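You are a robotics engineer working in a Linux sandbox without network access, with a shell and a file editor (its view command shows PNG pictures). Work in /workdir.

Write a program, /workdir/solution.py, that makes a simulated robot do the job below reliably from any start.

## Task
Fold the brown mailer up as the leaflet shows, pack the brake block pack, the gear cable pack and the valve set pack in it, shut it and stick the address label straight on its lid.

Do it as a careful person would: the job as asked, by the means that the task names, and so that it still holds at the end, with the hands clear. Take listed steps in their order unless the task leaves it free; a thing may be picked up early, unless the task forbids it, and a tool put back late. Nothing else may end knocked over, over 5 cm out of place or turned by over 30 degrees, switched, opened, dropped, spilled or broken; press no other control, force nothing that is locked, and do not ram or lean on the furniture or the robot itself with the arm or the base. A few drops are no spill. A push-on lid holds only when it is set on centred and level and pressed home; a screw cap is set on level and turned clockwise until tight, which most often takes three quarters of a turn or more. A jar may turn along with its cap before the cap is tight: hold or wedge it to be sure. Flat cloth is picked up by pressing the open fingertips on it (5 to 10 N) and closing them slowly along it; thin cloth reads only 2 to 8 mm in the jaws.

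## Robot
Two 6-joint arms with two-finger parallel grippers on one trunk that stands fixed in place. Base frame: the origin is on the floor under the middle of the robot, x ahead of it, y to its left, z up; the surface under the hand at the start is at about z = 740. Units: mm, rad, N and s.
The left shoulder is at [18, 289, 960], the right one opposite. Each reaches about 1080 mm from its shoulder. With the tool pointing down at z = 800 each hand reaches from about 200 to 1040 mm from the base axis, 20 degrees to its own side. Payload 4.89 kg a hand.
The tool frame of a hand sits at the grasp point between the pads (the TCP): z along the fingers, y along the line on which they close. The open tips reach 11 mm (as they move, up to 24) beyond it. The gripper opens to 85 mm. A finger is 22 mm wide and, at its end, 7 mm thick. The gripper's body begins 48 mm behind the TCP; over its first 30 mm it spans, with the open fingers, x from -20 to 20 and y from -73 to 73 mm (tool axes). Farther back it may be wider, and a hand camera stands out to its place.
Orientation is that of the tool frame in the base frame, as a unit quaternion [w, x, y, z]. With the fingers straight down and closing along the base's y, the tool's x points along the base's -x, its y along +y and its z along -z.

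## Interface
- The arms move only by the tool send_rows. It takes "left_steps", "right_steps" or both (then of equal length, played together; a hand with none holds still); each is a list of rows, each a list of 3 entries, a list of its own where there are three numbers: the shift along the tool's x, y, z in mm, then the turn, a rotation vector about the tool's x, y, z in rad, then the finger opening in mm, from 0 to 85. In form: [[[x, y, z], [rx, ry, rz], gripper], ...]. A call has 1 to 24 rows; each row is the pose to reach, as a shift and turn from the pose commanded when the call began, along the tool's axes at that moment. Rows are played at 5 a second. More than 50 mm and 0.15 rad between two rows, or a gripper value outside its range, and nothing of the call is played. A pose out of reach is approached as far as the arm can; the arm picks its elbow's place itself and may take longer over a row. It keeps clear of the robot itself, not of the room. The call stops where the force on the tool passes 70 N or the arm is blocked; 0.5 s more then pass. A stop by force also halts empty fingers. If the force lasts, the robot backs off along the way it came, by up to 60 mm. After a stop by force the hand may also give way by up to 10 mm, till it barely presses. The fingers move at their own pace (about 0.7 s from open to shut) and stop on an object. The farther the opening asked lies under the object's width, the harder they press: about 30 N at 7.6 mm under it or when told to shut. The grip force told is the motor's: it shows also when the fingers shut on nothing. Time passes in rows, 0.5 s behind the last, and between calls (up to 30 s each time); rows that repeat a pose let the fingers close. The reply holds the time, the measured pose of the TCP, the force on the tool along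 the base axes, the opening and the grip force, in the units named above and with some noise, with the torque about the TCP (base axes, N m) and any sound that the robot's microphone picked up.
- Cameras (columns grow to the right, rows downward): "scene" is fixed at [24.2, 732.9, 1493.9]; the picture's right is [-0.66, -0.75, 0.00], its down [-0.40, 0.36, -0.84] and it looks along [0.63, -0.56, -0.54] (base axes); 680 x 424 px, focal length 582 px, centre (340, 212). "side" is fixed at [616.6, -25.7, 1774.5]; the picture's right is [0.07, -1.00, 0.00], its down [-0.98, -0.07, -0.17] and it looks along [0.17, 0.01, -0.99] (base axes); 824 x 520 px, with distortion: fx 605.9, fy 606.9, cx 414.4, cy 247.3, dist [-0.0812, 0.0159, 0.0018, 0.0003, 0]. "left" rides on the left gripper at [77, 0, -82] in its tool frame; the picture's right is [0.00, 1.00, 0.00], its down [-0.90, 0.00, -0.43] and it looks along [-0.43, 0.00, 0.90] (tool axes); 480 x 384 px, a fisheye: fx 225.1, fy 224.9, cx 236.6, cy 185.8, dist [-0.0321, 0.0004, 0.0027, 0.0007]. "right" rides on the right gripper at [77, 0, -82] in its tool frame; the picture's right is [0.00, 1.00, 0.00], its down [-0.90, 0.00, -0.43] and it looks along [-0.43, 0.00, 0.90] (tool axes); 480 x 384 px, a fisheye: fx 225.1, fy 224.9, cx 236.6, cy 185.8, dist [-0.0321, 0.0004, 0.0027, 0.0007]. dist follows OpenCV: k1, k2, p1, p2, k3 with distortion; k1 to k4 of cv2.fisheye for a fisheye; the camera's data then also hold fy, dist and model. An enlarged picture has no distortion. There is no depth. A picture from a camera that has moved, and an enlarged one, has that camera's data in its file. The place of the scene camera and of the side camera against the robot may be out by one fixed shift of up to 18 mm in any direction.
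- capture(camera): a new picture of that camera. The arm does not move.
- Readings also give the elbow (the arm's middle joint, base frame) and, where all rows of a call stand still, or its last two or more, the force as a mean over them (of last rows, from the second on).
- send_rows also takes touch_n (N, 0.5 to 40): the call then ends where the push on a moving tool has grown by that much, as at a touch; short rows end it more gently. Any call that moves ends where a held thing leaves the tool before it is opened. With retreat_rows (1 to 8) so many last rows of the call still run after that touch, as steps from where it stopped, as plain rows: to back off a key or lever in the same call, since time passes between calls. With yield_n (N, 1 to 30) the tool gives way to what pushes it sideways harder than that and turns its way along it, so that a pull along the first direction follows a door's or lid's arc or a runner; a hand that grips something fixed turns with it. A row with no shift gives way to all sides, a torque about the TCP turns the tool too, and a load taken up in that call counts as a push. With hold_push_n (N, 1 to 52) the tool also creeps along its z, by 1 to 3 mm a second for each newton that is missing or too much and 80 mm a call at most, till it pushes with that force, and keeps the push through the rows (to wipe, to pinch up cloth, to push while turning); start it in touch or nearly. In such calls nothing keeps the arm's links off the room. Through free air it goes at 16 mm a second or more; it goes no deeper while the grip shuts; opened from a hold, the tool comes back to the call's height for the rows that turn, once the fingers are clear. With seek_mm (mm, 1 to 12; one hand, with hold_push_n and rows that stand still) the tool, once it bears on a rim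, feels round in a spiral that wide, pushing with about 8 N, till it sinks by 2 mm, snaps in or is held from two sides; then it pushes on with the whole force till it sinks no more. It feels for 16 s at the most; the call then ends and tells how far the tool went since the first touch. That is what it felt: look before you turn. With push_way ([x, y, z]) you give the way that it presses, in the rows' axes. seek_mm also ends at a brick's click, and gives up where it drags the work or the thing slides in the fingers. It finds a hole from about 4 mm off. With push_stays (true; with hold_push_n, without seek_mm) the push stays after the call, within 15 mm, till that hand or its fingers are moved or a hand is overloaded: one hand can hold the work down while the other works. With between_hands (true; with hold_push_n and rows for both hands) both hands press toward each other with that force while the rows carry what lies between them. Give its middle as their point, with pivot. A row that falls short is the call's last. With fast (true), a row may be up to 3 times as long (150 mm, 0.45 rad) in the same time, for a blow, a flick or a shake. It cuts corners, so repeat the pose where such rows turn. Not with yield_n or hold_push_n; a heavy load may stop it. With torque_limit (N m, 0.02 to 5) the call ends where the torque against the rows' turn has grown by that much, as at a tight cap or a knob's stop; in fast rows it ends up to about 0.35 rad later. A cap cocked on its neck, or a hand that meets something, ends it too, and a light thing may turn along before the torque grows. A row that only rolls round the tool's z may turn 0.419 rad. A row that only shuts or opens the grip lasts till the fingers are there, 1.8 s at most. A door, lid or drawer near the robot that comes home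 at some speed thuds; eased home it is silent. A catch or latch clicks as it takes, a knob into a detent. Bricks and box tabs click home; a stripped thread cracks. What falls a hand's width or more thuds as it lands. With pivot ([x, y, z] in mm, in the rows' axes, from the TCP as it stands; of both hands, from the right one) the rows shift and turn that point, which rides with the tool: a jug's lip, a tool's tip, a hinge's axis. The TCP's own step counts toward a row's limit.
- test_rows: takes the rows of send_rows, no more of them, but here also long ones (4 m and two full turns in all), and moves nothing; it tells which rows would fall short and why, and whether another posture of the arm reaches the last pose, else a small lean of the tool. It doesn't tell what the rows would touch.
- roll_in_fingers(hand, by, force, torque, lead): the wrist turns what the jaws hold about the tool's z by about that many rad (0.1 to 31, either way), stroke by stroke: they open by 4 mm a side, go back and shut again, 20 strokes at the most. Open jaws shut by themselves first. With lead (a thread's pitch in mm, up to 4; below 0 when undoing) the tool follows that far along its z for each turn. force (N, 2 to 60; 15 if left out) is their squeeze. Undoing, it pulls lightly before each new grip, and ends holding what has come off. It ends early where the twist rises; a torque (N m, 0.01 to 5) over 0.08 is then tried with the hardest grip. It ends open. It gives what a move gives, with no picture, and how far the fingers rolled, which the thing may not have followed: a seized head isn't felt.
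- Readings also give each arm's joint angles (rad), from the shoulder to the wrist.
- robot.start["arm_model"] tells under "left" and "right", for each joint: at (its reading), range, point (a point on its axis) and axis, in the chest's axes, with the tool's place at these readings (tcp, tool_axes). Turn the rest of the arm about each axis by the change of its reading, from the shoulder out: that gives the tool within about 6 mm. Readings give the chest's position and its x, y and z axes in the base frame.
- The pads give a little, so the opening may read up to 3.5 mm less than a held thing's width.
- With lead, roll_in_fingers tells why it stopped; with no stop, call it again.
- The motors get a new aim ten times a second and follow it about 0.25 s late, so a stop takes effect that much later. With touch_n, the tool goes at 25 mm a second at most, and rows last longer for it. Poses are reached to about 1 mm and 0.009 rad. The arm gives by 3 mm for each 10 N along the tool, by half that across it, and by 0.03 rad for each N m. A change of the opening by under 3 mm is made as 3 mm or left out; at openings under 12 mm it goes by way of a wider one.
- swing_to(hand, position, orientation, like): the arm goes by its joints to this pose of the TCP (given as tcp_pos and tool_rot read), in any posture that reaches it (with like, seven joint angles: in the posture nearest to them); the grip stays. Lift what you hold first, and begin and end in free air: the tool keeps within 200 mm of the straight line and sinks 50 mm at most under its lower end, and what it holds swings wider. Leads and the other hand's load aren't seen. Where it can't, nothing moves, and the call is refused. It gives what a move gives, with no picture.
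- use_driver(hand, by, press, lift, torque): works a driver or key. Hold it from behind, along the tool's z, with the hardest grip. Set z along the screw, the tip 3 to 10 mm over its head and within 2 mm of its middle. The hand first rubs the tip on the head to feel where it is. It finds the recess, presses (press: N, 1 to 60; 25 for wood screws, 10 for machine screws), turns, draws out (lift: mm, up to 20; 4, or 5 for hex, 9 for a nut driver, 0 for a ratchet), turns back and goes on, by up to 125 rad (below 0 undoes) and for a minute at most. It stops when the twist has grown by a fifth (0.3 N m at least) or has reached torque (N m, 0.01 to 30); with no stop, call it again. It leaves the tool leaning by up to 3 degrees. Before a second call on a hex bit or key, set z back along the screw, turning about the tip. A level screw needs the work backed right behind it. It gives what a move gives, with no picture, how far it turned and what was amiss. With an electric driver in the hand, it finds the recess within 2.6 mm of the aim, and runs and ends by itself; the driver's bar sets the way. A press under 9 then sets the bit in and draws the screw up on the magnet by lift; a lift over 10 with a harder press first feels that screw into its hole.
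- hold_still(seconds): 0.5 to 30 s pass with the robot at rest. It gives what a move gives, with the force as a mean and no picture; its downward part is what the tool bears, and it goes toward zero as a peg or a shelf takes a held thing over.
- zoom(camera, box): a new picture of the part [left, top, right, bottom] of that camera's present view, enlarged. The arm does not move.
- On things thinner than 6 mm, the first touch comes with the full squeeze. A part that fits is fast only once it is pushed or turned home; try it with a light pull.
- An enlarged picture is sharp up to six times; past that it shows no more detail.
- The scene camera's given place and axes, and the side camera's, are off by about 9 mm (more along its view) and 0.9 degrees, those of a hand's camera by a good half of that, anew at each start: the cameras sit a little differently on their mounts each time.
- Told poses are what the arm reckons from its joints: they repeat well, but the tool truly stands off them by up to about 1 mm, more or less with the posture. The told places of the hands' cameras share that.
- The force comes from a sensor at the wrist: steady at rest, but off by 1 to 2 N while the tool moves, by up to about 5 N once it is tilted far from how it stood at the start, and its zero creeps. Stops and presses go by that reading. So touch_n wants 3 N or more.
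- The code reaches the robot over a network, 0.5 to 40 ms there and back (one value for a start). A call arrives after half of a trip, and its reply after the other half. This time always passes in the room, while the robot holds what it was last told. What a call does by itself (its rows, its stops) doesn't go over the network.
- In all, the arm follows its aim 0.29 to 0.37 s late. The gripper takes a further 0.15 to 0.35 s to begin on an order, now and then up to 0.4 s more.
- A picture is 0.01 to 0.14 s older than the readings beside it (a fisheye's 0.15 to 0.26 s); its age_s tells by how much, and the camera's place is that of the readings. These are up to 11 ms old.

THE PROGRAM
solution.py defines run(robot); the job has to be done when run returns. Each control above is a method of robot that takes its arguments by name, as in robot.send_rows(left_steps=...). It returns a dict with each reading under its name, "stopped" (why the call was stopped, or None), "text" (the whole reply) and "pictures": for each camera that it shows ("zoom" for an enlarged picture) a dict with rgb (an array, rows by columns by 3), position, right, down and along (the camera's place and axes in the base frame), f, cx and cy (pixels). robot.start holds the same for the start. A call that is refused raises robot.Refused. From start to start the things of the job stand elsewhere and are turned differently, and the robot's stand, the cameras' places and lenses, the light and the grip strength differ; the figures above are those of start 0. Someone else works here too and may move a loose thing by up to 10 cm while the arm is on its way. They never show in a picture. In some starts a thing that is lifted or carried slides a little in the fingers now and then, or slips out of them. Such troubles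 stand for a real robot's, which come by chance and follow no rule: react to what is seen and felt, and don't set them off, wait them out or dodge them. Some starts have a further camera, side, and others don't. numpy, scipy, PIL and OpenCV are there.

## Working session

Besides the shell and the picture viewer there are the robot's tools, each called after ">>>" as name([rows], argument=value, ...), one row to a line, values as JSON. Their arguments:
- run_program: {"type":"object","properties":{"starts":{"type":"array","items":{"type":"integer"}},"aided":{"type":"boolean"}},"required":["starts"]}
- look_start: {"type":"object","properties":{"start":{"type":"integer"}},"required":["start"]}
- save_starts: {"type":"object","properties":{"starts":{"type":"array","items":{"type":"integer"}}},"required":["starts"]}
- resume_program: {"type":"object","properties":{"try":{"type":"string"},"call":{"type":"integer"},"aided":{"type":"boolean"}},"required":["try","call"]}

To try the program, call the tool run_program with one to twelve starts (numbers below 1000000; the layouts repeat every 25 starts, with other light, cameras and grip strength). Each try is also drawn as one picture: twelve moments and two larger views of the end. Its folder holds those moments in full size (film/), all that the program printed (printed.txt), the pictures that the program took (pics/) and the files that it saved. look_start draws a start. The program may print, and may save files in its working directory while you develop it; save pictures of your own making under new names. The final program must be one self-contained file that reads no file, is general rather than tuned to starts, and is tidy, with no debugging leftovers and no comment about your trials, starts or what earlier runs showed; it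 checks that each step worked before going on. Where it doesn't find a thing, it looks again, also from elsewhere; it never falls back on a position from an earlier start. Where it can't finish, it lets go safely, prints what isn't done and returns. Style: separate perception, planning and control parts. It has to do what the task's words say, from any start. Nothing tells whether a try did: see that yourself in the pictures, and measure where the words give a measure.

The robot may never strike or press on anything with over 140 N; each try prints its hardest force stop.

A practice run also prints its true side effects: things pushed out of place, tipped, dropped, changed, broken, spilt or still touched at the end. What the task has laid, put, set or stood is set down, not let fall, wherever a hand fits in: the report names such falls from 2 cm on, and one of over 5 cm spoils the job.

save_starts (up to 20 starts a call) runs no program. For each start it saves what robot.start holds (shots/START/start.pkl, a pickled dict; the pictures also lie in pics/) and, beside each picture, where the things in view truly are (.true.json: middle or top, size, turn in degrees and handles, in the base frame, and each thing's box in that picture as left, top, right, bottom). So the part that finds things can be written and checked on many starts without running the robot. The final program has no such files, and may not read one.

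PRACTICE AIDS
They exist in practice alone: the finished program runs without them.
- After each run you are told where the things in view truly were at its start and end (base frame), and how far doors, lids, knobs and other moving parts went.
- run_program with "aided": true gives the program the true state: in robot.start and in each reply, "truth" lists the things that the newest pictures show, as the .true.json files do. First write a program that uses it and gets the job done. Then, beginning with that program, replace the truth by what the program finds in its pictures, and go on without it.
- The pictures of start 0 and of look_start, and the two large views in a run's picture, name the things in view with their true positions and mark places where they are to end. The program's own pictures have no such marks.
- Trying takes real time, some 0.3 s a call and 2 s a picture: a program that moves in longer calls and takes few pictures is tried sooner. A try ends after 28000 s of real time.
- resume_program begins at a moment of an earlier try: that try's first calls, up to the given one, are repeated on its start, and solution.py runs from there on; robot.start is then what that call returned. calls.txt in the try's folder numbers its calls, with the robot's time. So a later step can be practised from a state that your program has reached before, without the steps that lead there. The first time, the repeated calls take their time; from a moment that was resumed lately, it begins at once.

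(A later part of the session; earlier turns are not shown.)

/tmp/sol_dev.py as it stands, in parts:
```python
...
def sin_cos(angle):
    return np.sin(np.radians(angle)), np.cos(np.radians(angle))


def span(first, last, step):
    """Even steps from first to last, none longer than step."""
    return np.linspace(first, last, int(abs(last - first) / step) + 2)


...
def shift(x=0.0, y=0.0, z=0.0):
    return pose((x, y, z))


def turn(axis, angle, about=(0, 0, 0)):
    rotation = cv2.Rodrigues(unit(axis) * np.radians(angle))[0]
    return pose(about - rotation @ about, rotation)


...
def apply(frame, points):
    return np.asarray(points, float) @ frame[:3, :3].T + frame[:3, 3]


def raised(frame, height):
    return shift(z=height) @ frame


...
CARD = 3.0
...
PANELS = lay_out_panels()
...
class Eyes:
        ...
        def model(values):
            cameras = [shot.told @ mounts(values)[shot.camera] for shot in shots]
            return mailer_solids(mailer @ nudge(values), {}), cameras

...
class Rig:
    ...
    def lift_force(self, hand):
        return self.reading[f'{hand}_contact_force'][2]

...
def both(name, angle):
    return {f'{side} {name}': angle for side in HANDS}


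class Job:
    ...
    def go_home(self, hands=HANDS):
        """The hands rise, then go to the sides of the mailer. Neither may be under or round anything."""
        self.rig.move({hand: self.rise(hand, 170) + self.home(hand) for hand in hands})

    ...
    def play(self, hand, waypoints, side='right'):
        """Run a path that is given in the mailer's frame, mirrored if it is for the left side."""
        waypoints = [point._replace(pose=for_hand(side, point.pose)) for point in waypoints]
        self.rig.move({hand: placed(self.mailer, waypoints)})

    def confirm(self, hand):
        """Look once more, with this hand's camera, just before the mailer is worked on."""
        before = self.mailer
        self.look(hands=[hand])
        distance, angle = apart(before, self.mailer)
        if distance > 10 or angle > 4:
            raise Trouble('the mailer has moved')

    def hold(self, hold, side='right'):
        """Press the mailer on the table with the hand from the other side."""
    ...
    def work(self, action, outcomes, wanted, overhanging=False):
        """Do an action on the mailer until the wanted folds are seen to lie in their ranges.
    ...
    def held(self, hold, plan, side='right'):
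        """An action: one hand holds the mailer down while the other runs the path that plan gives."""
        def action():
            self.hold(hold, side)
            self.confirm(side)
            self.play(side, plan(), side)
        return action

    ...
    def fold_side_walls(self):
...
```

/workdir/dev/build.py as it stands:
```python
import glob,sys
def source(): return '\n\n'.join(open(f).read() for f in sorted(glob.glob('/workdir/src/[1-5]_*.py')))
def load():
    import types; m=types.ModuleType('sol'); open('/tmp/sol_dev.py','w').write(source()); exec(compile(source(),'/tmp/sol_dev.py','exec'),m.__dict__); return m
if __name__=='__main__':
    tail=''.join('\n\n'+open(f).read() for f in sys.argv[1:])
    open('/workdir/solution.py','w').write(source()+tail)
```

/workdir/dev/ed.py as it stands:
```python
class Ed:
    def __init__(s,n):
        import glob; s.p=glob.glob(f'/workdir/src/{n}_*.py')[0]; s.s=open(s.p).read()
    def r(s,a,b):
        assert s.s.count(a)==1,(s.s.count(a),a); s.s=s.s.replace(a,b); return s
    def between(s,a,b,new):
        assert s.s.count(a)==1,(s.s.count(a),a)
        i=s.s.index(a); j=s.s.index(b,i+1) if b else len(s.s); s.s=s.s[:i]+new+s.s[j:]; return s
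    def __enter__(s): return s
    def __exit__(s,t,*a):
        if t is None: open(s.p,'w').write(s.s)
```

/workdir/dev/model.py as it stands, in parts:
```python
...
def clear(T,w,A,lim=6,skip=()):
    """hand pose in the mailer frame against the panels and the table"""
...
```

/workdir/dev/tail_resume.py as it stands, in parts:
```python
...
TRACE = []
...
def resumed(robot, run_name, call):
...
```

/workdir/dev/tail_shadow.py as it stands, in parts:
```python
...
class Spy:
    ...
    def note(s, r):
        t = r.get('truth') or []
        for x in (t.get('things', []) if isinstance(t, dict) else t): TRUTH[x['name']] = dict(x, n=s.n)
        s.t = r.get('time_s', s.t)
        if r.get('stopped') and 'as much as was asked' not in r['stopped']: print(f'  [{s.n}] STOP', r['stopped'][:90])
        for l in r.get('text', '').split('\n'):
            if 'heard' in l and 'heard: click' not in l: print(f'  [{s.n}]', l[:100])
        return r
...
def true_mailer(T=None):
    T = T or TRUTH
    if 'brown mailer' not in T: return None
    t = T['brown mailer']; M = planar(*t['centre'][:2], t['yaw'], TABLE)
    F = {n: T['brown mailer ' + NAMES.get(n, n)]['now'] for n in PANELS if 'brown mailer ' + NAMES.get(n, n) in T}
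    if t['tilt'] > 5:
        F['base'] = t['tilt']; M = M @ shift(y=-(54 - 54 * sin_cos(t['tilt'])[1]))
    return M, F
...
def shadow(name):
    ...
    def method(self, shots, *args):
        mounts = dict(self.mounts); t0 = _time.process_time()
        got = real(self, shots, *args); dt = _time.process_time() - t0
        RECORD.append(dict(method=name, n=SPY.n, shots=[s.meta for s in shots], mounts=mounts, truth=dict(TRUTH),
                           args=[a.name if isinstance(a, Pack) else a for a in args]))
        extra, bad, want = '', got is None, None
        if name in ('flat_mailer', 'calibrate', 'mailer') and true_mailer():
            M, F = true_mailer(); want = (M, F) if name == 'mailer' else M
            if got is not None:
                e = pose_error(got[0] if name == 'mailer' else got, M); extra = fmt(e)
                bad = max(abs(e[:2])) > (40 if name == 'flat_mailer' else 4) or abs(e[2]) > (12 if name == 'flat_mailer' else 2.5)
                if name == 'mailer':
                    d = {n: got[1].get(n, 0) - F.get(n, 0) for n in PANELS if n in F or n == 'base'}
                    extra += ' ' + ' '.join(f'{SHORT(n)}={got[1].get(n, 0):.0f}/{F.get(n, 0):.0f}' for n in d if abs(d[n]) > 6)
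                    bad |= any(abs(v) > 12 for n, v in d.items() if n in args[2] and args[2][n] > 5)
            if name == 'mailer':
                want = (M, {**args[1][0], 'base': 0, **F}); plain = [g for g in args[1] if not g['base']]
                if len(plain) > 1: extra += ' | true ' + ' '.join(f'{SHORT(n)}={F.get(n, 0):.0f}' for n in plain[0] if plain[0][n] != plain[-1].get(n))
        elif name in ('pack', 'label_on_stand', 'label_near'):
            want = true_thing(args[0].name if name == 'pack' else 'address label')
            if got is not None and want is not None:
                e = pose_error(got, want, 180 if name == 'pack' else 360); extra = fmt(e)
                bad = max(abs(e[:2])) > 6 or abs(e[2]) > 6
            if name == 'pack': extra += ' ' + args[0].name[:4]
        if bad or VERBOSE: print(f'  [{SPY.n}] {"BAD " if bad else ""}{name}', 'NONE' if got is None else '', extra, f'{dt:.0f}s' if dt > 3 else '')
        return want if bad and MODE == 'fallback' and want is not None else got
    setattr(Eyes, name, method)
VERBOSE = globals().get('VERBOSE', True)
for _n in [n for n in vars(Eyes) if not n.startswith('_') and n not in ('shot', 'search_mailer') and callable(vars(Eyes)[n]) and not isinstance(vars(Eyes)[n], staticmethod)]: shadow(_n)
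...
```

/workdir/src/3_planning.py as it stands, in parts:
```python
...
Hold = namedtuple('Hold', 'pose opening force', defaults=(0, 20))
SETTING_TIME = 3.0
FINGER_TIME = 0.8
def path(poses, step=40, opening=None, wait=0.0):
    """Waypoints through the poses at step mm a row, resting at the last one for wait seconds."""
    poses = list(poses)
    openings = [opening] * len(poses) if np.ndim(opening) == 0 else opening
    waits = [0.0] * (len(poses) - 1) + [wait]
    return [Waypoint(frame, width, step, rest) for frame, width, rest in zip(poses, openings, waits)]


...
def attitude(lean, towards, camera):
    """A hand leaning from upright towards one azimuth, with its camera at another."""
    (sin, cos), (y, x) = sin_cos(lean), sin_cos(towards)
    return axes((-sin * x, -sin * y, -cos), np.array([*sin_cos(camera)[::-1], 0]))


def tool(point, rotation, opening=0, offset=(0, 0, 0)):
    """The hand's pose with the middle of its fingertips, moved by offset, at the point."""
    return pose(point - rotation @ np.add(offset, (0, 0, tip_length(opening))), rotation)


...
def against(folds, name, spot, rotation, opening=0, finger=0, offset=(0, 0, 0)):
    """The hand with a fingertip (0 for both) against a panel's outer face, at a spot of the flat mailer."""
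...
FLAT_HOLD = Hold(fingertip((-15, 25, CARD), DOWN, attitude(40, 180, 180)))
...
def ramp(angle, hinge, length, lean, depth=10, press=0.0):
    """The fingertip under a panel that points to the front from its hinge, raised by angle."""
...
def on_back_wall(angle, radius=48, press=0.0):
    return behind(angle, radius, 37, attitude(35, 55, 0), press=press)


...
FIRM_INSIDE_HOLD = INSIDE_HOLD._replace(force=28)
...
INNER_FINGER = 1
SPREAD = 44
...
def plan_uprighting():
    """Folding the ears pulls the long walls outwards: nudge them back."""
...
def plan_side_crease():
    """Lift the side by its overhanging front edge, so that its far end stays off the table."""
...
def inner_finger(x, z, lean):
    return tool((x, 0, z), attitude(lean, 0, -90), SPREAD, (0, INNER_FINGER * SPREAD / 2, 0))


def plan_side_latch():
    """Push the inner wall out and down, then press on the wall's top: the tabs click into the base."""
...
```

>>> resume_program(try="052_start0", call=169, aided=true)

```text
start 0: the program ran to its end; ended at 439 s after 26 calls; force stops 0; side effects: order box is still touched; picture: runs/053_start0/film.png
truly, at the start (base frame, mm): brown mailer middle [746.0, -34.0, 741.0], turned -92.0 degrees; brake block pack middle [907.0, -231.0, 749.0], turned -174.0 degrees; brown mailer inside top [750.0, -35.0, 743.0], turned -92.0 degrees; gear cable pack middle [697.0, -347.0, 748.0], turned 96.0 degrees; valve set pack middle [807.0, -354.0, 748.0], turned -116.0 degrees; address label middle [879.0, 333.0, 800.0], turned -57.0 degrees; brown mailer left front ear middle [668.0, 82.0, 741.0], turned to -0.0 degrees (shut 90.0, open 0.0); brown mailer front wall middle [663.0, -32.0, 741.0], turned to 0.0 degrees (shut 90.0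, open 0.0); brown mailer left outer wall middle [750.0, 89.0, 741.0], turned to -0.0 degrees (shut 90.0, open 0.0); brown mailer left wall top middle [751.0, 121.0, 741.0], turned to 0.0 degrees (shut 90.0, open 0.0); brown mailer left inner wall middle [752.0, 154.0, 741.0], turned to 0.0 degrees (shut 90.0, open 0.0); brown mailer left back ear middle [832.0, 77.0, 741.0], turned to 0.0 degrees (shut 90.0, open 0.0); brown mailer right front ear middle [660.0, -145.0, 741.0], turned to -0.0 degrees (shut 90.0, open 0.0); brown mailer back wall middle [830.0, -37.0, 741.0], turned to -0.0 degrees (shut 90.0, open 0.0); brown mailer right outer wall middle [742.0, -157.0, 741.0], turned to -0.0 degrees (shut 90.0, open 0.0); brown mailer right inner wall middle [740.0, -222.0, 741.0], turned to 0.0 degrees (shut 90.0, open 0.0)
truly, at the end (base frame, mm): brown mailer middle [626.0, 4.0, 741.0], turned -90.0 degrees; brake block pack middle [907.0, -231.0, 749.0], turned -174.0 degrees; brown mailer inside top [630.0, 4.0, 743.0], turned -90.0 degrees; gear cable pack middle [697.0, -347.0, 748.0], turned 96.0 degrees; valve set pack middle [807.0, -354.0, 748.0], turned -116.0 degrees; address label middle [879.0, 333.0, 800.0], turned -57.0 degrees; brown mailer left front ear middle [591.0, 98.0, 773.0], turned to 80.7 degrees (shut 90.0, open 0.0); brown mailer left back ear middle [660.0, 98.0, 772.0], turned to 79.5 degrees (shut 90.0, open 0.0); brown mailer front wall middle [568.0, 5.0, 770.0], turned to 81.8 degrees (shut 90.0, open 0.0); brown mailer back wall middle [683.0, 4.0, 771.0], turned to 83.5 degrees (shut 90.0, open 0.0); brown mailer right inner wall middle [626.0, -106.0, 806.0], turned to 66.2 degrees (shut 90.0, open 0.0); brown mailer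 left outer wall middle [626.0, 127.0, 742.0], turned to 0.1 degrees (shut 90.0, open 0.0); brown mailer right lid wing middle [712.0, -100.0, 847.0], turned to 0.3 degrees (shut 90.0, open 0.0); brown mailer right wall top middle [625.0, -130.0, 788.0], turned to 37.0 degrees (shut 90.0, open 0.0); brown mailer right front ear middle [591.0, -90.0, 773.0], turned to 79.8 degrees (shut 90.0, open 0.0); brown mailer right back ear middle [660.0, -90.0, 772.0], turned to 80.4 degrees (shut 90.0, open 0.0)
truly, parts that move: brown mailer left front ear turns from 90 (shut) to 0 (open) degrees: -0 at the start, -26.4 to 125.7 on the way, 80.7 at the end; brown mailer front wall turns from 90 (shut) to 0 (open) degrees: 0 at the start, 0 to 143.5 on the way, 81.8 at the end; brown mailer left outer wall turns from 90 (shut) to 0 (open) degrees: -0 at the start, -0.1 to 1.1 on the way, 0.1 at the end; brown mailer left wall top turns from 90 (shut) to 0 (open) degrees: 0 at the start, -0.8 to 0 on the way, -0.4 at the end; brown mailer left inner wall turns from 90 (shut) to 0 (open) degrees: 0 at the start, 0 to 0.8 on the way, 0.3 at the end; brown mailer left back ear turns from 90 (shut) to 0 (open) degrees: 0 at the start, -61.7 to 140.8 on the way, 79.5 at the end; brown mailer right front ear turns from 90 (shut) to 0 (open) degrees: -0 at the start, -26.4 to 122.6 on the way, 79.8 at the end; brown mailer back wall turns from 90 (shut) to 0 (open) degrees: -0 at the start, -0 to 157.2 on the way, 83.5 at the end
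  [176] mailer  (-0.7 0.5 -0.3)  
   177 r[232,0,67]F[1,1,1]w0 row=30 rwt=0 riw=0 fw=83 bw=86 rfe=80 rbe=80
   178 r[205,0,27]F[1,1,1]w0 row=30 rwt=0 riw=0 fw=83 bw=86 rfe=80 rbe=80
   179 r[174,0,64]F[1,2,0]w0 row=44 rwt=2 riw=2 fw=83 bw=85 rfe=80 rbe=81
   180 r[146,0,84]F[1,1,0]w23 row=67 rwt=6 riw=5 fw=81 bw=84 rfe=84 rbe=81
   181 r[121,0,92]F[1,2,0]w44 row=87 rwt=5 riw=4 fw=81 bw=84 rfe=89 rbe=81
   182 r[100,0,91]F[2,1,2]w44 row=90 rwt=15 riw=13 fw=81 bw=84 rfe=90 rbe=81
   183 r[83,1,79]F[2,2,2]w44 row=90 rwt=44 riw=13 fw=81 bw=84 rfe=90 rbe=90
   184 r[74,1,59]F[1,0,3]w44 row=90 rwt=66 riw=27 fw=81 bw=84 rfe=90 rbe=90
   185 r[74,-1,25]F[-1,0,2]w44 row=90 rwt=70 riw=67 fw=82 bw=84 rfe=90 rbe=90
   186 r[87,-1,12]F[-3,0,-2]w44 row=88 rwt=66 riw=92 fw=82 bw=84 rfe=89 rbe=89
   187 r[95,-1,15]F[-2,1,-1]w44 row=89 rwt=65 riw=100 fw=82 bw=84 rfe=89 rbe=89
   188 r[106,0,20]F[-2,0,-1]w44 row=90 rwt=64 riw=113 fw=82 bw=84 rfe=90 rbe=90
   189 r[109,-1,22]F[-14,1,-4]w46 row=90 rwt=64 riw=116 fw=82 bw=84 rfe=90 rbe=90
   190 r[109,-1,17]F[-14,1,8]w47 row=90 rwt=65 riw=115 fw=82 bw=84 rfe=90 rbe=90
   191 r[91,-1,74]F[0,1,0]w44 row=52 rwt=37 riw=66 fw=82 bw=84 rfe=80 rbe=82
   192 r[87,-1,71]F[5,0,7]w13 row=48 rwt=49 riw=58 fw=82 bw=84 rfe=80 rbe=80
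  [193] STOP stopped in row 5 (right hand): the held thing left the tool; the commanded pose is now the
   193 r[84,0,65]F[0,-1,4]w0 row=45 rwt=41 riw=80 fw=82 bw=83 rfe=89 rbe=84
   194 r[85,-1,82]F[0,0,-1]w0 row=46 rwt=37 riw=66 fw=82 bw=84 rfe=80 rbe=80
   195 r[84,-1,110]F[0,0,0]w0 row=46 rwt=37 riw=66 fw=82 bw=84 rfe=80 rbe=80
```

```bash
cd /workdir; for r in 038 039 040 041 042 043; do echo == $r; cut -c1-200 runs/${r}_start0/printed.txt | tail -32 | grep -v STOP | sed 's/lF\[[^]]*\] //' ; done | tail -75; sed -n 151,158p dev/st.py | cut -c1-250
```

```text
rF[-8,1,-4] 87 21    row=89.4 rwt=71.2 riw=103.0 [634.0, -12.0, 741.0] 45.6 3.3
rF[-7,0,-3] 89 21    row=89.7 rwt=69.6 riw=108.0 [634.0, -12.0, 741.0] 45.6 3.1
rF[-7,-1,4] 90 17    row=89.8 rwt=69.6 riw=108.6 [634.0, -12.0, 741.0] 45.6 3.7
rF[-8,0,4] 90 13    row=89.8 rwt=69.6 riw=108.6 [634.0, -12.0, 741.0] 46.1 4.8
rF[-8,1,5] 90 9    row=89.8 rwt=69.6 riw=108.7 [634.0, -12.0, 741.0] 46.1 4.5
rF[0,0,0] 70 12    row=89.8 rwt=69.5 riw=108.8 [634.0, -12.0, 741.0] 44.4 0.1
== 040
look [([634.0, -12.0, 741.0], -90.0, 0)] {'right inner wall': 108.8, 'right outer wall': 89.8, 'right wall top': 69.5, 'right front ear': 89.5, 'right back ear': 89.5, 'left front ear': 82.4, 'left ba
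rF[0,0,0] 86 18    row=89.8 rwt=69.5 riw=108.8 [634.0, -12.0, 741.0] 44.4 0.0
rF[-4,1,-3] 90 20    row=89.9 rwt=70.5 riw=109.5 [634.0, -12.0, 741.0] 44.8 1.7
rF[-5,0,-2] 91 19    row=89.9 rwt=70.6 riw=109.5 [634.0, -12.0, 741.0] 45.2 3.1
rF[-7,0,2] 92 17    row=89.9 rwt=71.4 riw=108.7 [634.0, -12.0, 741.0] 45.6 4.3
rF[-8,-1,4] 93 15    row=89.7 rwt=76.3 riw=104.0 [634.0, -12.0, 741.0] 46.1 5.0
rF[-10,0,6] 94 13    row=89.7 rwt=78.0 riw=102.4 [634.0, -12.0, 741.0] 46.3 6.1
rF[-11,0,6] 95 11    row=89.7 rwt=79.2 riw=101.1 [634.0, -12.0, 741.0] 46.3 6.5
    ['heard: click, click']
rF[-14,0,8] 96 9    row=89.6 rwt=80.2 riw=100.2 [634.0, -12.0, 741.0] 47.2 8.2
rF[1,0,-1] 70 12    row=89.6 rwt=80.6 riw=98.6 [634.0, -12.0, 741.0] 44.4 0.1
== 041
look [([632.0, -10.0, 741.0], -90.0, 0)] {'right lid wing': 0.6, 'right front ear': 82.8, 'left front ear': 82.4, 'left wall top': -0.6, 'right back ear': 81.0, 'left back ear': 80.5}
bear left [-6.9, 3.2, 27.5] 2
held [632.0, -10.0, 741.0] -90.0 0 bw=80 fw=80 lbe=80 lfe=82 lid=-21 rbe=81 rfe=83
back [632.0, -10.0, 741.0] -90.0 0 bw=92 fw=80 lbe=80 lfe=82 rbe=81 rfe=83
front [632.0, -10.0, 741.0] -90.0 0 bw=91 fw=93 lbe=80 lfe=82 lid=-21 rbe=81 rfe=83
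upright [632.0, -10.0, 741.0] -90.0 0 bw=91 fw=87 lbe=80 lfe=82 lid=-21 rfe=83
rF[3,0,-1] 66 [634.0, -10.0, 741.0] -90.0 0 bw=86 fw=86 lbe=80 lfe=82 rbe=85 rfe=85 row=60
rest [634.0, -10.0, 741.0] -90.0 0 bw=86 fw=86 lbe=80 lfe=82 rfe=83 row=30
rF[1,2,1] up [634.0, -10.0, 741.0] -90.0 0 bw=84 fw=84 lbe=80 lfe=82 rfe=89 riw=4 row=87 rwt=5
rF[2,2,2] 80 [634.0, -10.0, 741.0] -90.0 0 bw=84 fw=84 lbe=80 lfe=82 rbe=90 rfe=90 riw=12 row=90 rwt=70
rF[-13,1,-6] out [634.0, -12.0, 741.0] -90.0 0 bw=84 fw=84 lbe=80 lfe=82 rbe=90 rfe=90 riw=109 row=90 rwt=71
rF[-14,0,8] down [634.0, -12.0, 741.0] -90.0 0 bw=84 fw=84 lbe=80 lfe=82 rbe=89 rfe=89 riw=102 row=90 rwt=79
open [634.0, -12.0, 741.0] -90.0 0 bw=84 fw=84 lbe=80 lfe=82 rbe=89 rfe=89 riw=100 row=90 rwt=80
    ['heard: click, click']
rF[0,-2,16] top [634.0, -12.0, 741.0] -90.0 0 bw=88 fw=88 lbe=80 lfe=82 rbe=90 rfe=90 riw=96 row=90 rwt=83
free [634.0, -12.0, 741.0] -90.0 0 bw=88 fw=88 lbe=80 lfe=82 rbe=90 riw=96 row=90 rwt=83
look [([633.0, -11.0, 741.0], -90.0, 0)] {'right wall top': 83.1, 'right front ear': 89.5, 'right outer wall': 89.5, 'left front ear': 82.4, 'right inner wall': 96.1, 'right back ear': 89.5}
bear right [-2.5, 4.0, 25.3] 2
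held [634.0, -12.0, 742.0] -90.0 0 bw=88 fw=88 lfe=82 lid=-21 rbe=89 rfe=89 riw=94 row=89 rwt=85
rF[-2,-1,25] 66 [635.0, -13.0, 743.0] -91.0 1 bw=88 fw=88 lfe=85 low=55 rbe=89 rfe=89 riw=94 row=89 rwt=86
rest [635.0, -13.0, 742.0] -91.0 0 bw=88 fw=88 lfe=82 low=27 rbe=89 rfe=89 riw=94 row=89 rwt=86
rF[-3,1,24] up [635.0, -14.0, 742.0] -91.0 0 bw=88 fw=88 liw=4 lwt=5 rbe=89 rfe=89 riw=93 row=89 rwt=86
rF[-2,0,24] 80 [635.0, -14.0, 741.0] -91.0 0 lbe=90 lfe=90 liw=12 low=90 lwt=70 rbe=89 rfe=89 riw=93 row=89 rwt=86
rF[-4,0,25] out [635.0, -13.0, 743.0] -91.0 1 lbe=90 lfe=90 liw=110 low=90 lwt=71 rbe=89 rfe=89 riw=92 row=90 rwt=87
    ['heard: click, click']
rF[-9,2,22] down [635.0, -12.0, 741.0] -91.0 0 lbe=90 lfe=90 liw=100 low=90 lwt=80 rbe=89 rfe=89 riw=92 row=89 rwt=87
open [635.0, -12.0, 742.0] -91.0 0 bw=88 fw=88 liw=98 low=90 lwt=81 rbe=89 rfe=89 riw=92 row=89 rwt=87
rF[-7,3,23] top [635.0, -13.0, 741.0] -91.0 0 lbe=90 lfe=90 liw=95 low=90 lwt=84 rbe=89 rfe=89 riw=92 row=89 rwt=87
free [635.0, -13.0, 742.0] -91.0 0 bw=89 fw=89 liw=95 lwt=85 rbe=89 rfe=89 riw=92 row=89 rwt=87
look [([634.0, -14.0, 741.0], -91.0, 0)] {'right wall top': 86.8, 'left wall top': 84.7, 'right outer wall': 89.5, 'right front ear': 89.5, 'left front ear': 89.5, 'right inner wall': 92.5, 'left oute
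== 042
look [([634.0, -14.0, 741.0], -91.0, 0)] {'right wall top': 86.8, 'left wall top': 84.7, 'right outer wall': 89.5, 'right front ear': 89.5, 'left front ear': 89.5, 'right inner wall': 92.5, 'left oute
9.7
slid [664.0, -14.0, 741.0] -90.0 0 lwt=85 lid=-21 rbe=90 rfe=90 riw=94 row=90 rwt=86
51.9 23.6
[0.8, 0.1, -1.0]
gear cable pack [670.0, 28.0, 751.0] -180.0
36.0 23.3
[0.4, 0.0, -0.2]
valve set pack [668.0, -64.0, 751.0] 180.0
42.0 23.1
[0.7, -0.6, -1.2]
    ['heard: thud, thud, thud, thud']
brake block pack [669.0, -21.0, 749.0] -179.0
look [([585.0, 46.0, 80.0], -96.0, 129)] {}
gear cable pack [  22.2  -87.2 -732. ] 1.0
valve set pack [ 106.7  -58.2 -732. ] 6.0
brake block pack [57.9 90.5  9. ] -179.0
== 043
42.0 23.5
[0.8, -0.1, -0.6]
brake block pack [670.0, -21.0, 752.0] -179.0
look [([663.0, -7.0, 741.0], -89.0, 0)] {'left wall top': 84.7, 'right lid wing': 0.6, 'right wall top': 85.6, 'left outer wall': 89.5, 'left front ear': 89.5, 'left inner wall': 94.6, 'right front ea
gear cable pack [-38.9   6.7  11. ] -179.0
valve set pack [63.1  2.9 11. ] 179.0
brake block pack [14.1  6.8 12. ] -179.0
def upright(g,M,s=1):
    w,o=hands(s); P=lambda T:M@mirror(T,s)
    B=lambda a:against({'back wall':a},'back wall',(84,88),-1,lean(55,20),cam(-140))
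    g.move(**{w:[(up(P(shift(x=70,y=10)@B(74)),70),0),P(shift(x=40)@B(74)),P(B(74))]}); g.move(**{w:[P(B(94))]},mm=5); truth(g,'back')
    g.move(**{w:[P(B(80)),P(shift(x=60)@B(80))]},mm=20)
    B=lambda a:against({'front wall':a},'front wall',(70,-100),-1,lean(30,-50),cam(-100))
    g.move(**{w:[P(shift(x=90,z=30)@B(72)),P(B(72))]}); g.move(**{w:[P(B(94))]},mm=5); truth(g,'front')
    g.move(**{w:[P(B(70)),P(shift(x=50,z=30)@B(70))]},mm=20); truth(g,'upright')
```

```bash
cd /workdir; export OMP_NUM_THREADS=1; cat > /tmp/t.py <<'E'
def run(robot):
    job = resumed(robot, '052', 70)
    job.hold(FLAT_HOLD); job.confirm('right')
    def under(angle, press=0.0):
        return ramp(angle, (38, -54, CARD / 2), 58.8, np.interp(angle, [45, 120], [45, 15]), press=press)
    start = shift(y=-22) @ under(-8)
    job.play('right', path([raised(start, 130), raised(start, 60)], opening=0) + path([start, under(-8)], 15) + path(map(under, span(-8, 130, 5)), 8))
    TRACE[:] = ['front wall','right front ear','left front ear']
    for a,p in ((140,0),(150,0),(155,0),(155,4.5),(160,4.5),(160,8),(164,8),(164,11)):
        job.play('right', path([under(a,p)], 8, wait=0.4))
        if true_mailer()[1]['front wall']>161 or job.rig.lift_force('right')>35: break
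    job.play('right', path([under(a,p)], wait=3))
    job.play('right', path([*map(under, span(155, 75, 10)), shift(y=-15, z=70) @ under(75)]))
    job.go_home()
E
python3 dev/build.py dev/tail_shadow.py dev/tail_resume.py /tmp/t.py
```

```text
(no output)
```

>>> resume_program(try="052_start0", call=70, aided=true)

```text
start 0: the program ran to its end; ended at 168 s after 19 calls; force stops 0; side effects: none; picture: runs/054_start0/film.png
truly, at the start (base frame, mm): brown mailer middle [746.0, -34.0, 741.0], turned -92.0 degrees; brake block pack middle [907.0, -231.0, 749.0], turned -174.0 degrees; brown mailer inside top [750.0, -35.0, 743.0], turned -92.0 degrees; gear cable pack middle [697.0, -347.0, 748.0], turned 96.0 degrees; valve set pack middle [807.0, -354.0, 748.0], turned -116.0 degrees; address label middle [879.0, 333.0, 800.0], turned -57.0 degrees; brown mailer left front ear middle [668.0, 82.0, 741.0], turned to -0.0 degrees (shut 90.0, open 0.0); brown mailer front wall middle [663.0, -32.0, 741.0], turned to 0.0 degrees (shut 90.0, open 0.0); brown mailer left outer wall middle [750.0, 89.0, 741.0], turned to -0.0 degrees (shut 90.0, open 0.0); brown mailer left wall top middle [751.0, 121.0, 741.0], turned to 0.0 degrees (shut 90.0, open 0.0); brown mailer left inner wall middle [752.0, 154.0, 741.0], turned to 0.0 degrees (shut 90.0, open 0.0); brown mailer left back ear middle [832.0, 77.0, 741.0], turned to 0.0 degrees (shut 90.0, open 0.0); brown mailer right front ear middle [660.0, -145.0, 741.0], turned to -0.0 degrees (shut 90.0, open 0.0); brown mailer back wall middle [830.0, -37.0, 741.0], turned to -0.0 degrees (shut 90.0, open 0.0); brown mailer right outer wall middle [742.0, -157.0, 741.0], turned to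 -0.0 degrees (shut 90.0, open 0.0); brown mailer right inner wall middle [740.0, -222.0, 741.0], turned to 0.0 degrees (shut 90.0, open 0.0)
truly, at the end (base frame, mm): brown mailer middle [632.0, 4.0, 766.0], turned -89.0 degrees; brake block pack middle [907.0, -231.0, 749.0], turned -174.0 degrees; brown mailer inside top [636.0, 4.0, 765.0], turned -89.0 degrees; gear cable pack middle [697.0, -347.0, 748.0], turned 96.0 degrees; valve set pack middle [807.0, -354.0, 748.0], turned -116.0 degrees; address label middle [879.0, 333.0, 800.0], turned -57.0 degrees; brown mailer left front ear middle [583.0, 110.0, 822.0], turned to -43.9 degrees (shut 90.0, open 0.0); brown mailer right front ear middle [586.0, -104.0, 822.0], turned to -43.9 degrees (shut 90.0, open 0.0); brown mailer left inner wall middle [629.0, 192.0, 766.0], turned to 0.1 degrees (shut 90.0, open 0.0); brown mailer right inner wall middle [635.0, -185.0, 766.0], turned to 0.1 degrees (shut 90.0, open 0.0); brown mailer left wall top middle [630.0, 159.0, 766.0], turned to -0.1 degrees (shut 90.0, open 0.0); brown mailer right wall top middle [635.0, -152.0, 766.0], turned to -0.1 degrees (shut 90.0, open 0.0); brown mailer left outer wall middle [630.0, 127.0, 766.0], turned to 0.2 degrees (shut 90.0, open 0.0); brown mailer right outer wall middle [634.0, -119.0, 766.0], turned to 0.1 degrees (shut 90.0, open 0.0); brown mailer left back ear middle [707.0, 118.0, 742.0], turned to 0.1 degrees (shut 90.0, open 0.0); brown mailer right back ear middle [711.0, -109.0, 742.0], turned to 0.1 degrees (shut 90.0, open 0.0)
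truly, parts that move: brown mailer left front ear turns from 90 (shut) to 0 (open) degrees: -0 at the start, -78.9 to -0 on the way, -43.9 at the end; brown mailer front wall turns from 90 (shut) to 0 (open) degrees: 0 at the start, 0 to 161.6 on the way, 95.9 at the end; brown mailer left outer wall turns from 90 (shut) to 0 (open) degrees: -0 at the start, -0 to 1.1 on the way, 0.2 at the end; brown mailer left wall top turns from 90 (shut) to 0 (open) degrees: 0 at the start, -0.1 to 0 on the way, -0.1 at the end; brown mailer left inner wall turns from 90 (shut) to 0 (open) degrees: 0 at the start, 0 to 0.1 on the way, 0.1 at the end; brown mailer left back ear turns from 90 (shut) to 0 (open) degrees: 0 at the start, 0 to 0.1 on the way, 0.1 at the end; brown mailer right front ear turns from 90 (shut) to 0 (open) degrees: -0 at the start, -78.9 to 0.1 on the way, -43.9 at the end; brown mailer back wall turns from 90 (shut) to 0 (open) degrees: -0 at the start, -0 to 59.5 on the way, 25.9 at the end
  [77] mailer  (0.3 -0.3 -0.3)  
   80 r[38,-25,38]F[-2,-4,2]w0 fw=136 rfe=-3 lfe=-3
   81 r[38,-19,32]F[-1,-6,7]w0 fw=144 rfe=-21 lfe=-21
   82 r[38,-17,29]F[-1,-7,9]w0 fw=149 rfe=-34 lfe=-34
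   83 r[38,-14,24]F[-1,-4,6]w0 fw=154 rfe=-54 lfe=-54
   84 r[38,-12,20]F[0,-6,8]w0 fw=159 rfe=-72 lfe=-72
   85 r[38,-11,18]F[1,-8,13]w0 fw=161 rfe=-76 lfe=-76
   86 r[38,-11,17]F[4,-12,19]w0 fw=162 rfe=-79 lfe=-79
   87 r[38,-12,17]F[2,-10,20]w0 fw=162 rfe=-79 lfe=-79
   88 r[36,-98,115]F[0,0,0]w0 fw=96 rfe=-44 lfe=-44
   89 r[238,-42,190]F[-1,0,0]w0 fw=96 rfe=-44 lfe=-44
```

```bash
cd /workdir; export OMP_NUM_THREADS=1; cat > dev/t7.py <<'E'
import sys,json,pickle; sys.path.insert(0,'/workdir/dev')
import build,numpy as np,model; S=build.load()
from numpy import interp
STANDING={'front wall': 93, 'back wall': 93, 'lid': -22}
def back_ear(angle):
    lean, towards = np.interp(angle, [-55,20, 80], [50,45, 40]), np.interp(angle, [-55,-35, 20, 80, 150], [38,30, 5, -10, -55])
    rotation = S.attitude(lean, towards, np.interp(angle, [0, 80], [-125, -100]))
    return S.against({**STANDING, 'right back ear': angle}, 'right back ear', (125, 76), rotation)
def front_ear(angle):
    rotation = S.attitude(np.interp(angle, [60, 150], [24, 38]), np.interp(angle, [-55,-20,110, 150], [-35,0,0, 12]), -100)
    return S.against({**STANDING, 'right front ear': angle}, 'right front ear', (125, -76), rotation)
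for n,f,o in(('right back ear',back_ear,1),('right front ear',front_ear,-1)):
    A={**STANDING,'right back ear':-44,'right front ear':-44}
    for a in(-55,-45,-35,-10): print(n,a,S.apply(f(a),(0,0,24)).round(),model.clear(f(a),0,{**A,n:max(a,-44)},6))
    for d in((0,10,0),(0,18,0),(15,22,0),(35,22,0),(35,22,30),(85,22,90)):
        T=S.shift(d[0],o*d[1],d[2])@f(-55); print('  ',d,model.clear(T,0,A,6))
print(model.clear(S.on_back_wall(160,press=8),0,{'back wall':161,'front wall':95,'right back ear':-78},6))
E
python3 dev/t7.py
```

```text
right back ear -55 [93. 93. 26.] {}
right back ear -45 [101.  91.  25.] {'pad/right back ear': 4.8, 'finger/right back ear': 1.3}
right back ear -35 [109.  87.  25.] {'pad/right back ear': 3.4, 'finger/right back ear': 0.3}
right back ear -10 [122.  73.  25.] {'pad/right back ear': 0.0, 'finger/right back ear': 0.7}
   (0, 10, 0) {}
   (0, 18, 0) {}
   (15, 22, 0) {}
   (35, 22, 0) {}
   (35, 22, 30) {}
   (85, 22, 90) {}
right front ear -55 [ 95. -92.  26.] {}
right front ear -45 [103. -90.  25.] {'pad/right front ear': 0.8, 'finger/right front ear': 0.9}
right front ear -35 [109. -87.  25.] {'pad/right front ear': -0.1, 'finger/right front ear': 1.4}
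right front ear -10 [122. -72.  24.] {'pad/right front ear': -0.0, 'finger/right front ear': 3.5}
   (0, 10, 0) {}
   (0, 18, 0) {}
   (15, 22, 0) {}
   (35, 22, 0) {}
   (35, 22, 30) {}
   (85, 22, 90) {}
{'pad/back wall': -1.5, 'finger/back wall': -0.9, 'pad/lid': 3.5, 'finger/lid': 3.3}
```

```bash
cd /workdir; export OMP_NUM_THREADS=1; python3 - <<'E'
import sys; sys.path.insert(0,'dev')
from ed import Ed
with Ed(3) as e:
    e.r('''path([*map(under, span(-8, 155, 5)), under(155, 4.5)], 8, wait=SETTING_TIME)''','''path([*map(under, span(-8, OVERFOLD, 5)), under(OVERFOLD, 8)], 8, wait=SETTING_TIME)''')
    e.r('''            + path([*map(on_back_wall, span(138, 155, 3)), on_back_wall(155, press=4.5)], wait=SETTING_TIME))''',
        '''            + path([*map(on_back_wall, span(138, OVERFOLD, 3)), on_back_wall(OVERFOLD, press=4.5)], wait=SETTING_TIME))''')
    e.r('''        sin, cos = sin_cos(155)
''','''        sin, cos = sin_cos(OVERFOLD)
''')
    e.r('''BACK_WALL_HOLD = Hold(''','''OVERFOLD = 160
BACK_WALL_HOLD = Hold(''')
    e.r("STANDING = {'front wall': 88, 'back wall': 88, 'lid': -22}","STANDING = {'front wall': 90, 'back wall': 90, 'lid': -22}")
    e.between('''    def back_ear(angle):''','''def plan_uprighting''','''    def back_ear(angle):
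        lean, towards = np.interp(angle, [20, 80], [45, 40]), np.interp(angle, [-35, 20, 80, 150], [30, 5, -10, -55])
        rotation = attitude(lean, towards, np.interp(angle, [0, 80], [-125, -100]))
        return against({**STANDING, 'right back ear': angle}, 'right back ear', (125, 76), rotation)

    def front_ear(angle):
        lean, towards = np.interp(angle, [60, 150], [24, 38]), np.interp(angle, [-55, -20, 110, 150], [-35, 0, 0, 12])
        rotation = attitude(lean, towards, -100)
        return against({**STANDING, 'right front ear': angle}, 'right front ear', (125, -76), rotation)

    waypoints = []
    for ear, outward in ((back_ear, 1), (front_ear, -1)):
        start = shift(50, 18 * outward) @ ear(-45)
        waypoints += (path([shift(x=40, z=90) @ start, raised(start, 30)], opening=0)
                      + path([start, shift(8, 16 * outward) @ ear(-45)], 15)
                      + path(map(ear, span(-45, 149, 8)), 14, wait=SETTING_TIME)
                      + path([*map(ear, span(149, 70, 12)), shift(x=60, z=70) @ ear(70)], 25))
    return waypoints


''')
    e.r('''            + path(poses, 12, openings) + path(map(roll, span(0, 80, 5)), 8)
            + path([inner_finger(*key) for key in ((52, 55, 6), (53, 20, 0), (56, 11, -5), (66, 11, -5))], 6))
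''','''            + path(poses, 12, openings) + path(map(roll, span(0, 80, 5)), 8) + plan_inner_wall())


def plan_side_retake(rest):
    """Raise a side that has sprung back with its inner wall curled, which the open jaws reach round."""
    upright = tool((96, 0, 46), attitude(14, 0, -90), 62, (0, -INNER_FINGER * 31, 0))
    outer = PANELS['right outer wall']
    poses = [turn(outer.axis, angle - 90, outer.hinge) @ upright for angle in span(rest - 8, 90, 4)]
    start = poses[0] @ shift(z=-45)
    return path([raised(start, 90), start], opening=62) + path(poses, 10) + plan_inner_wall()
''')
    e.between('def plan_side_latch():','# ---- The packs','''def plan_inner_wall():
    """Push the inner wall down into the box and out against the ears, until its tabs find their slots."""
    down = ((52, 55, 6), (53, 20, 0), (56, 11, -5), (66, 11, -5))
    out = ((72, 13, -5), (92, 22, -5), (93, 23, -5), (94, 18, -5), (95, 9, -5))
    return (path([inner_finger(*key) for key in down], 6, SPREAD)
            + path([inner_finger(*key) for key in out], 2, wait=0.4)
            + path([inner_finger(72, 12, -5), inner_finger(72, 75, 0)]))


def plan_side_press(depth):
    """Press on the wall's top, so that the tabs click into the base."""
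    def on_top(z):
        return tool((87.5, 0, z), attitude(0, 0, -90))

    return (path([on_top(90)], opening=0, wait=FINGER_TIME) + path([on_top(68)], 10)
            + path([on_top(62 - depth)], 3, wait=0.8) + path([on_top(110)]))


''')
with Ed(5) as e:
    e.r("both('front ear', -25)","both('front ear', -42)").r("{'front wall': 86,","{'front wall': 94,").r("{'front wall': (74, 100)}","{'front wall': (82, 104)}")
    e.r("{'back wall': 90, 'lid': -21, **both('back ear', -29)}","{'back wall': 93, 'lid': -22, **both('back ear', -42)}").r("{'back wall': (76, 100),","{'back wall': (82, 104),")
    e.r("'back wall': 83, 'front wall': 82}","'back wall': 86, 'front wall': 86}")
    e.between('    def fold_side_walls(self):','    # ---- Packing','''    def fold_side_walls(self):
        for side in ('right', 'left'):
            self.crease_side(side)
            self.close_side(side)

    def crease_side(self, side):
        def plan():
            splayed = min(self.folds['front wall'], self.folds['back wall']) < 88
            return (plan_uprighting() if splayed and side == 'right' else []) + plan_side_crease()

        outer = f'{side} outer wall'
        self.work(self.held(FIRM_INSIDE_HOLD, plan, side),
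                  [{outer: 30, 'front wall': 88, 'back wall': 88}], {outer: (22, 60)}, overhanging=True)

    def close_side(self, side):
        outer, top, inner = (f'{side} {name}' for name in ('outer wall', 'wall top', 'inner wall'))

        def plan():
            return (plan_side_wall if self.folds.get(inner, 0) < 30 else plan_side_retake)(self.folds[outer])

        def close():
            self.rig.heard = ''
            self.held(FIRM_INSIDE_HOLD, plan, side)()
            for depth in (7, 11):
                self.play(side, plan_side_press(depth), side)
                if 'click' in self.rig.heard:
                    break

        self.work(close, [{outer: 90, top: 86, inner: 93, f'{side} front ear': 90, f'{side} back ear': 90},
                          {outer: 46, top: 37, inner: 65}, {outer: 46}], {outer: (82, 98)})

''')
E
python3 dev/dry.py 0f 12 21 4 7; python3 dev/build.py dev/tail_shadow.py; python3 - <<'E'
import sys; sys.path.insert(0,'dev')
import build,numpy as np,model; S=build.load()
for w in S.plan_side_retake(46)[:18:2]:
    print(S.apply(w.pose,(0,-31,18)).round(),model.clear(w.pose,62,{'front wall':86,'back wall':86,'lid':-22,'right front ear':80,'right back ear':80,'right outer wall':46,'right wall top':37,'right inner wall':66},5))
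E
```

```text
0  calls 196 time 640 pics 73 shove rows 0 y 20.0 6
    {'stick_label:arms': 8}
12  calls 233 time 716 pics 91 shove rows 95 y 0.0 11
    {'close/close_side:arms': 9, 'stick_label:arms': 6}
21  calls 227 time 709 pics 87 shove rows 53 y 20.0 10
    {'stick_label:arms': 6}
4  calls 227 time 705 pics 89 shove rows 54 y 60.0 11
    {'stick_label:arms': 6}
7  calls 207 time 652 pics 77 shove rows 56 y 60.0 11
    {'stick_label:arms': 6}
[171.   0. 135.] {}
[130.   0.  27.] {}
[126.   0.  31.] {'pad/right outer wall': 1.5}
[122.   0.  35.] {'finger/right outer wall': 2.5, 'pad/right outer wall': -1.4, 'finger/right wall top': 4.0, 'pad/right wall top': -1.1, 'pad/right inner wall': 3.4}
[118.   0.  39.] {'finger/right outer wall': -1.4, 'pad/right outer wall': -0.0, 'finger/right wall top': -1.4, 'pad/right wall top': -1.4, 'finger/right inner wall': 1.3, 'pad/right inner wall': -1.1}
[113.   0.  42.] {'finger/right outer wall': 1.3, 'finger/right wall top': -0.6, 'pad/right wall top': 4.6, 'finger/right inner wall': -1.5, 'pad/right inner wall': -1.0}
[107.   0.  44.] {'finger/right inner wall': -1.4, 'pad/right inner wall': -1.2}
[102.   0.  45.] {'pad/right back ear': 1.6, 'pad/right front ear': 1.7, 'finger/right inner wall': -1.5, 'pad/right inner wall': -1.4}
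[96.  0. 46.] {'pad/right back ear': -1.1, 'pad/right front ear': -1.4, 'finger/right inner wall': -1.5, 'pad/right inner wall': -1.4}
```

```bash
cd /workdir; sed -i "s/VERBOSE = globals().get('VERBOSE', True)/VERBOSE = globals().get('VERBOSE', False)/; s/if bad or VERBOSE: print/if bad or VERBOSE or '|' in extra: print/; s/if r.get('stopped') and 'as much as was asked' not in r\['stopped'\]:/if r.get('stopped') and 'as much as was asked' not in r['stopped'] and 'left the tool' not in r['stopped']:/" dev/tail_shadow.py; python3 dev/build.py dev/tail_shadow.py
```

```text
(no output)
```

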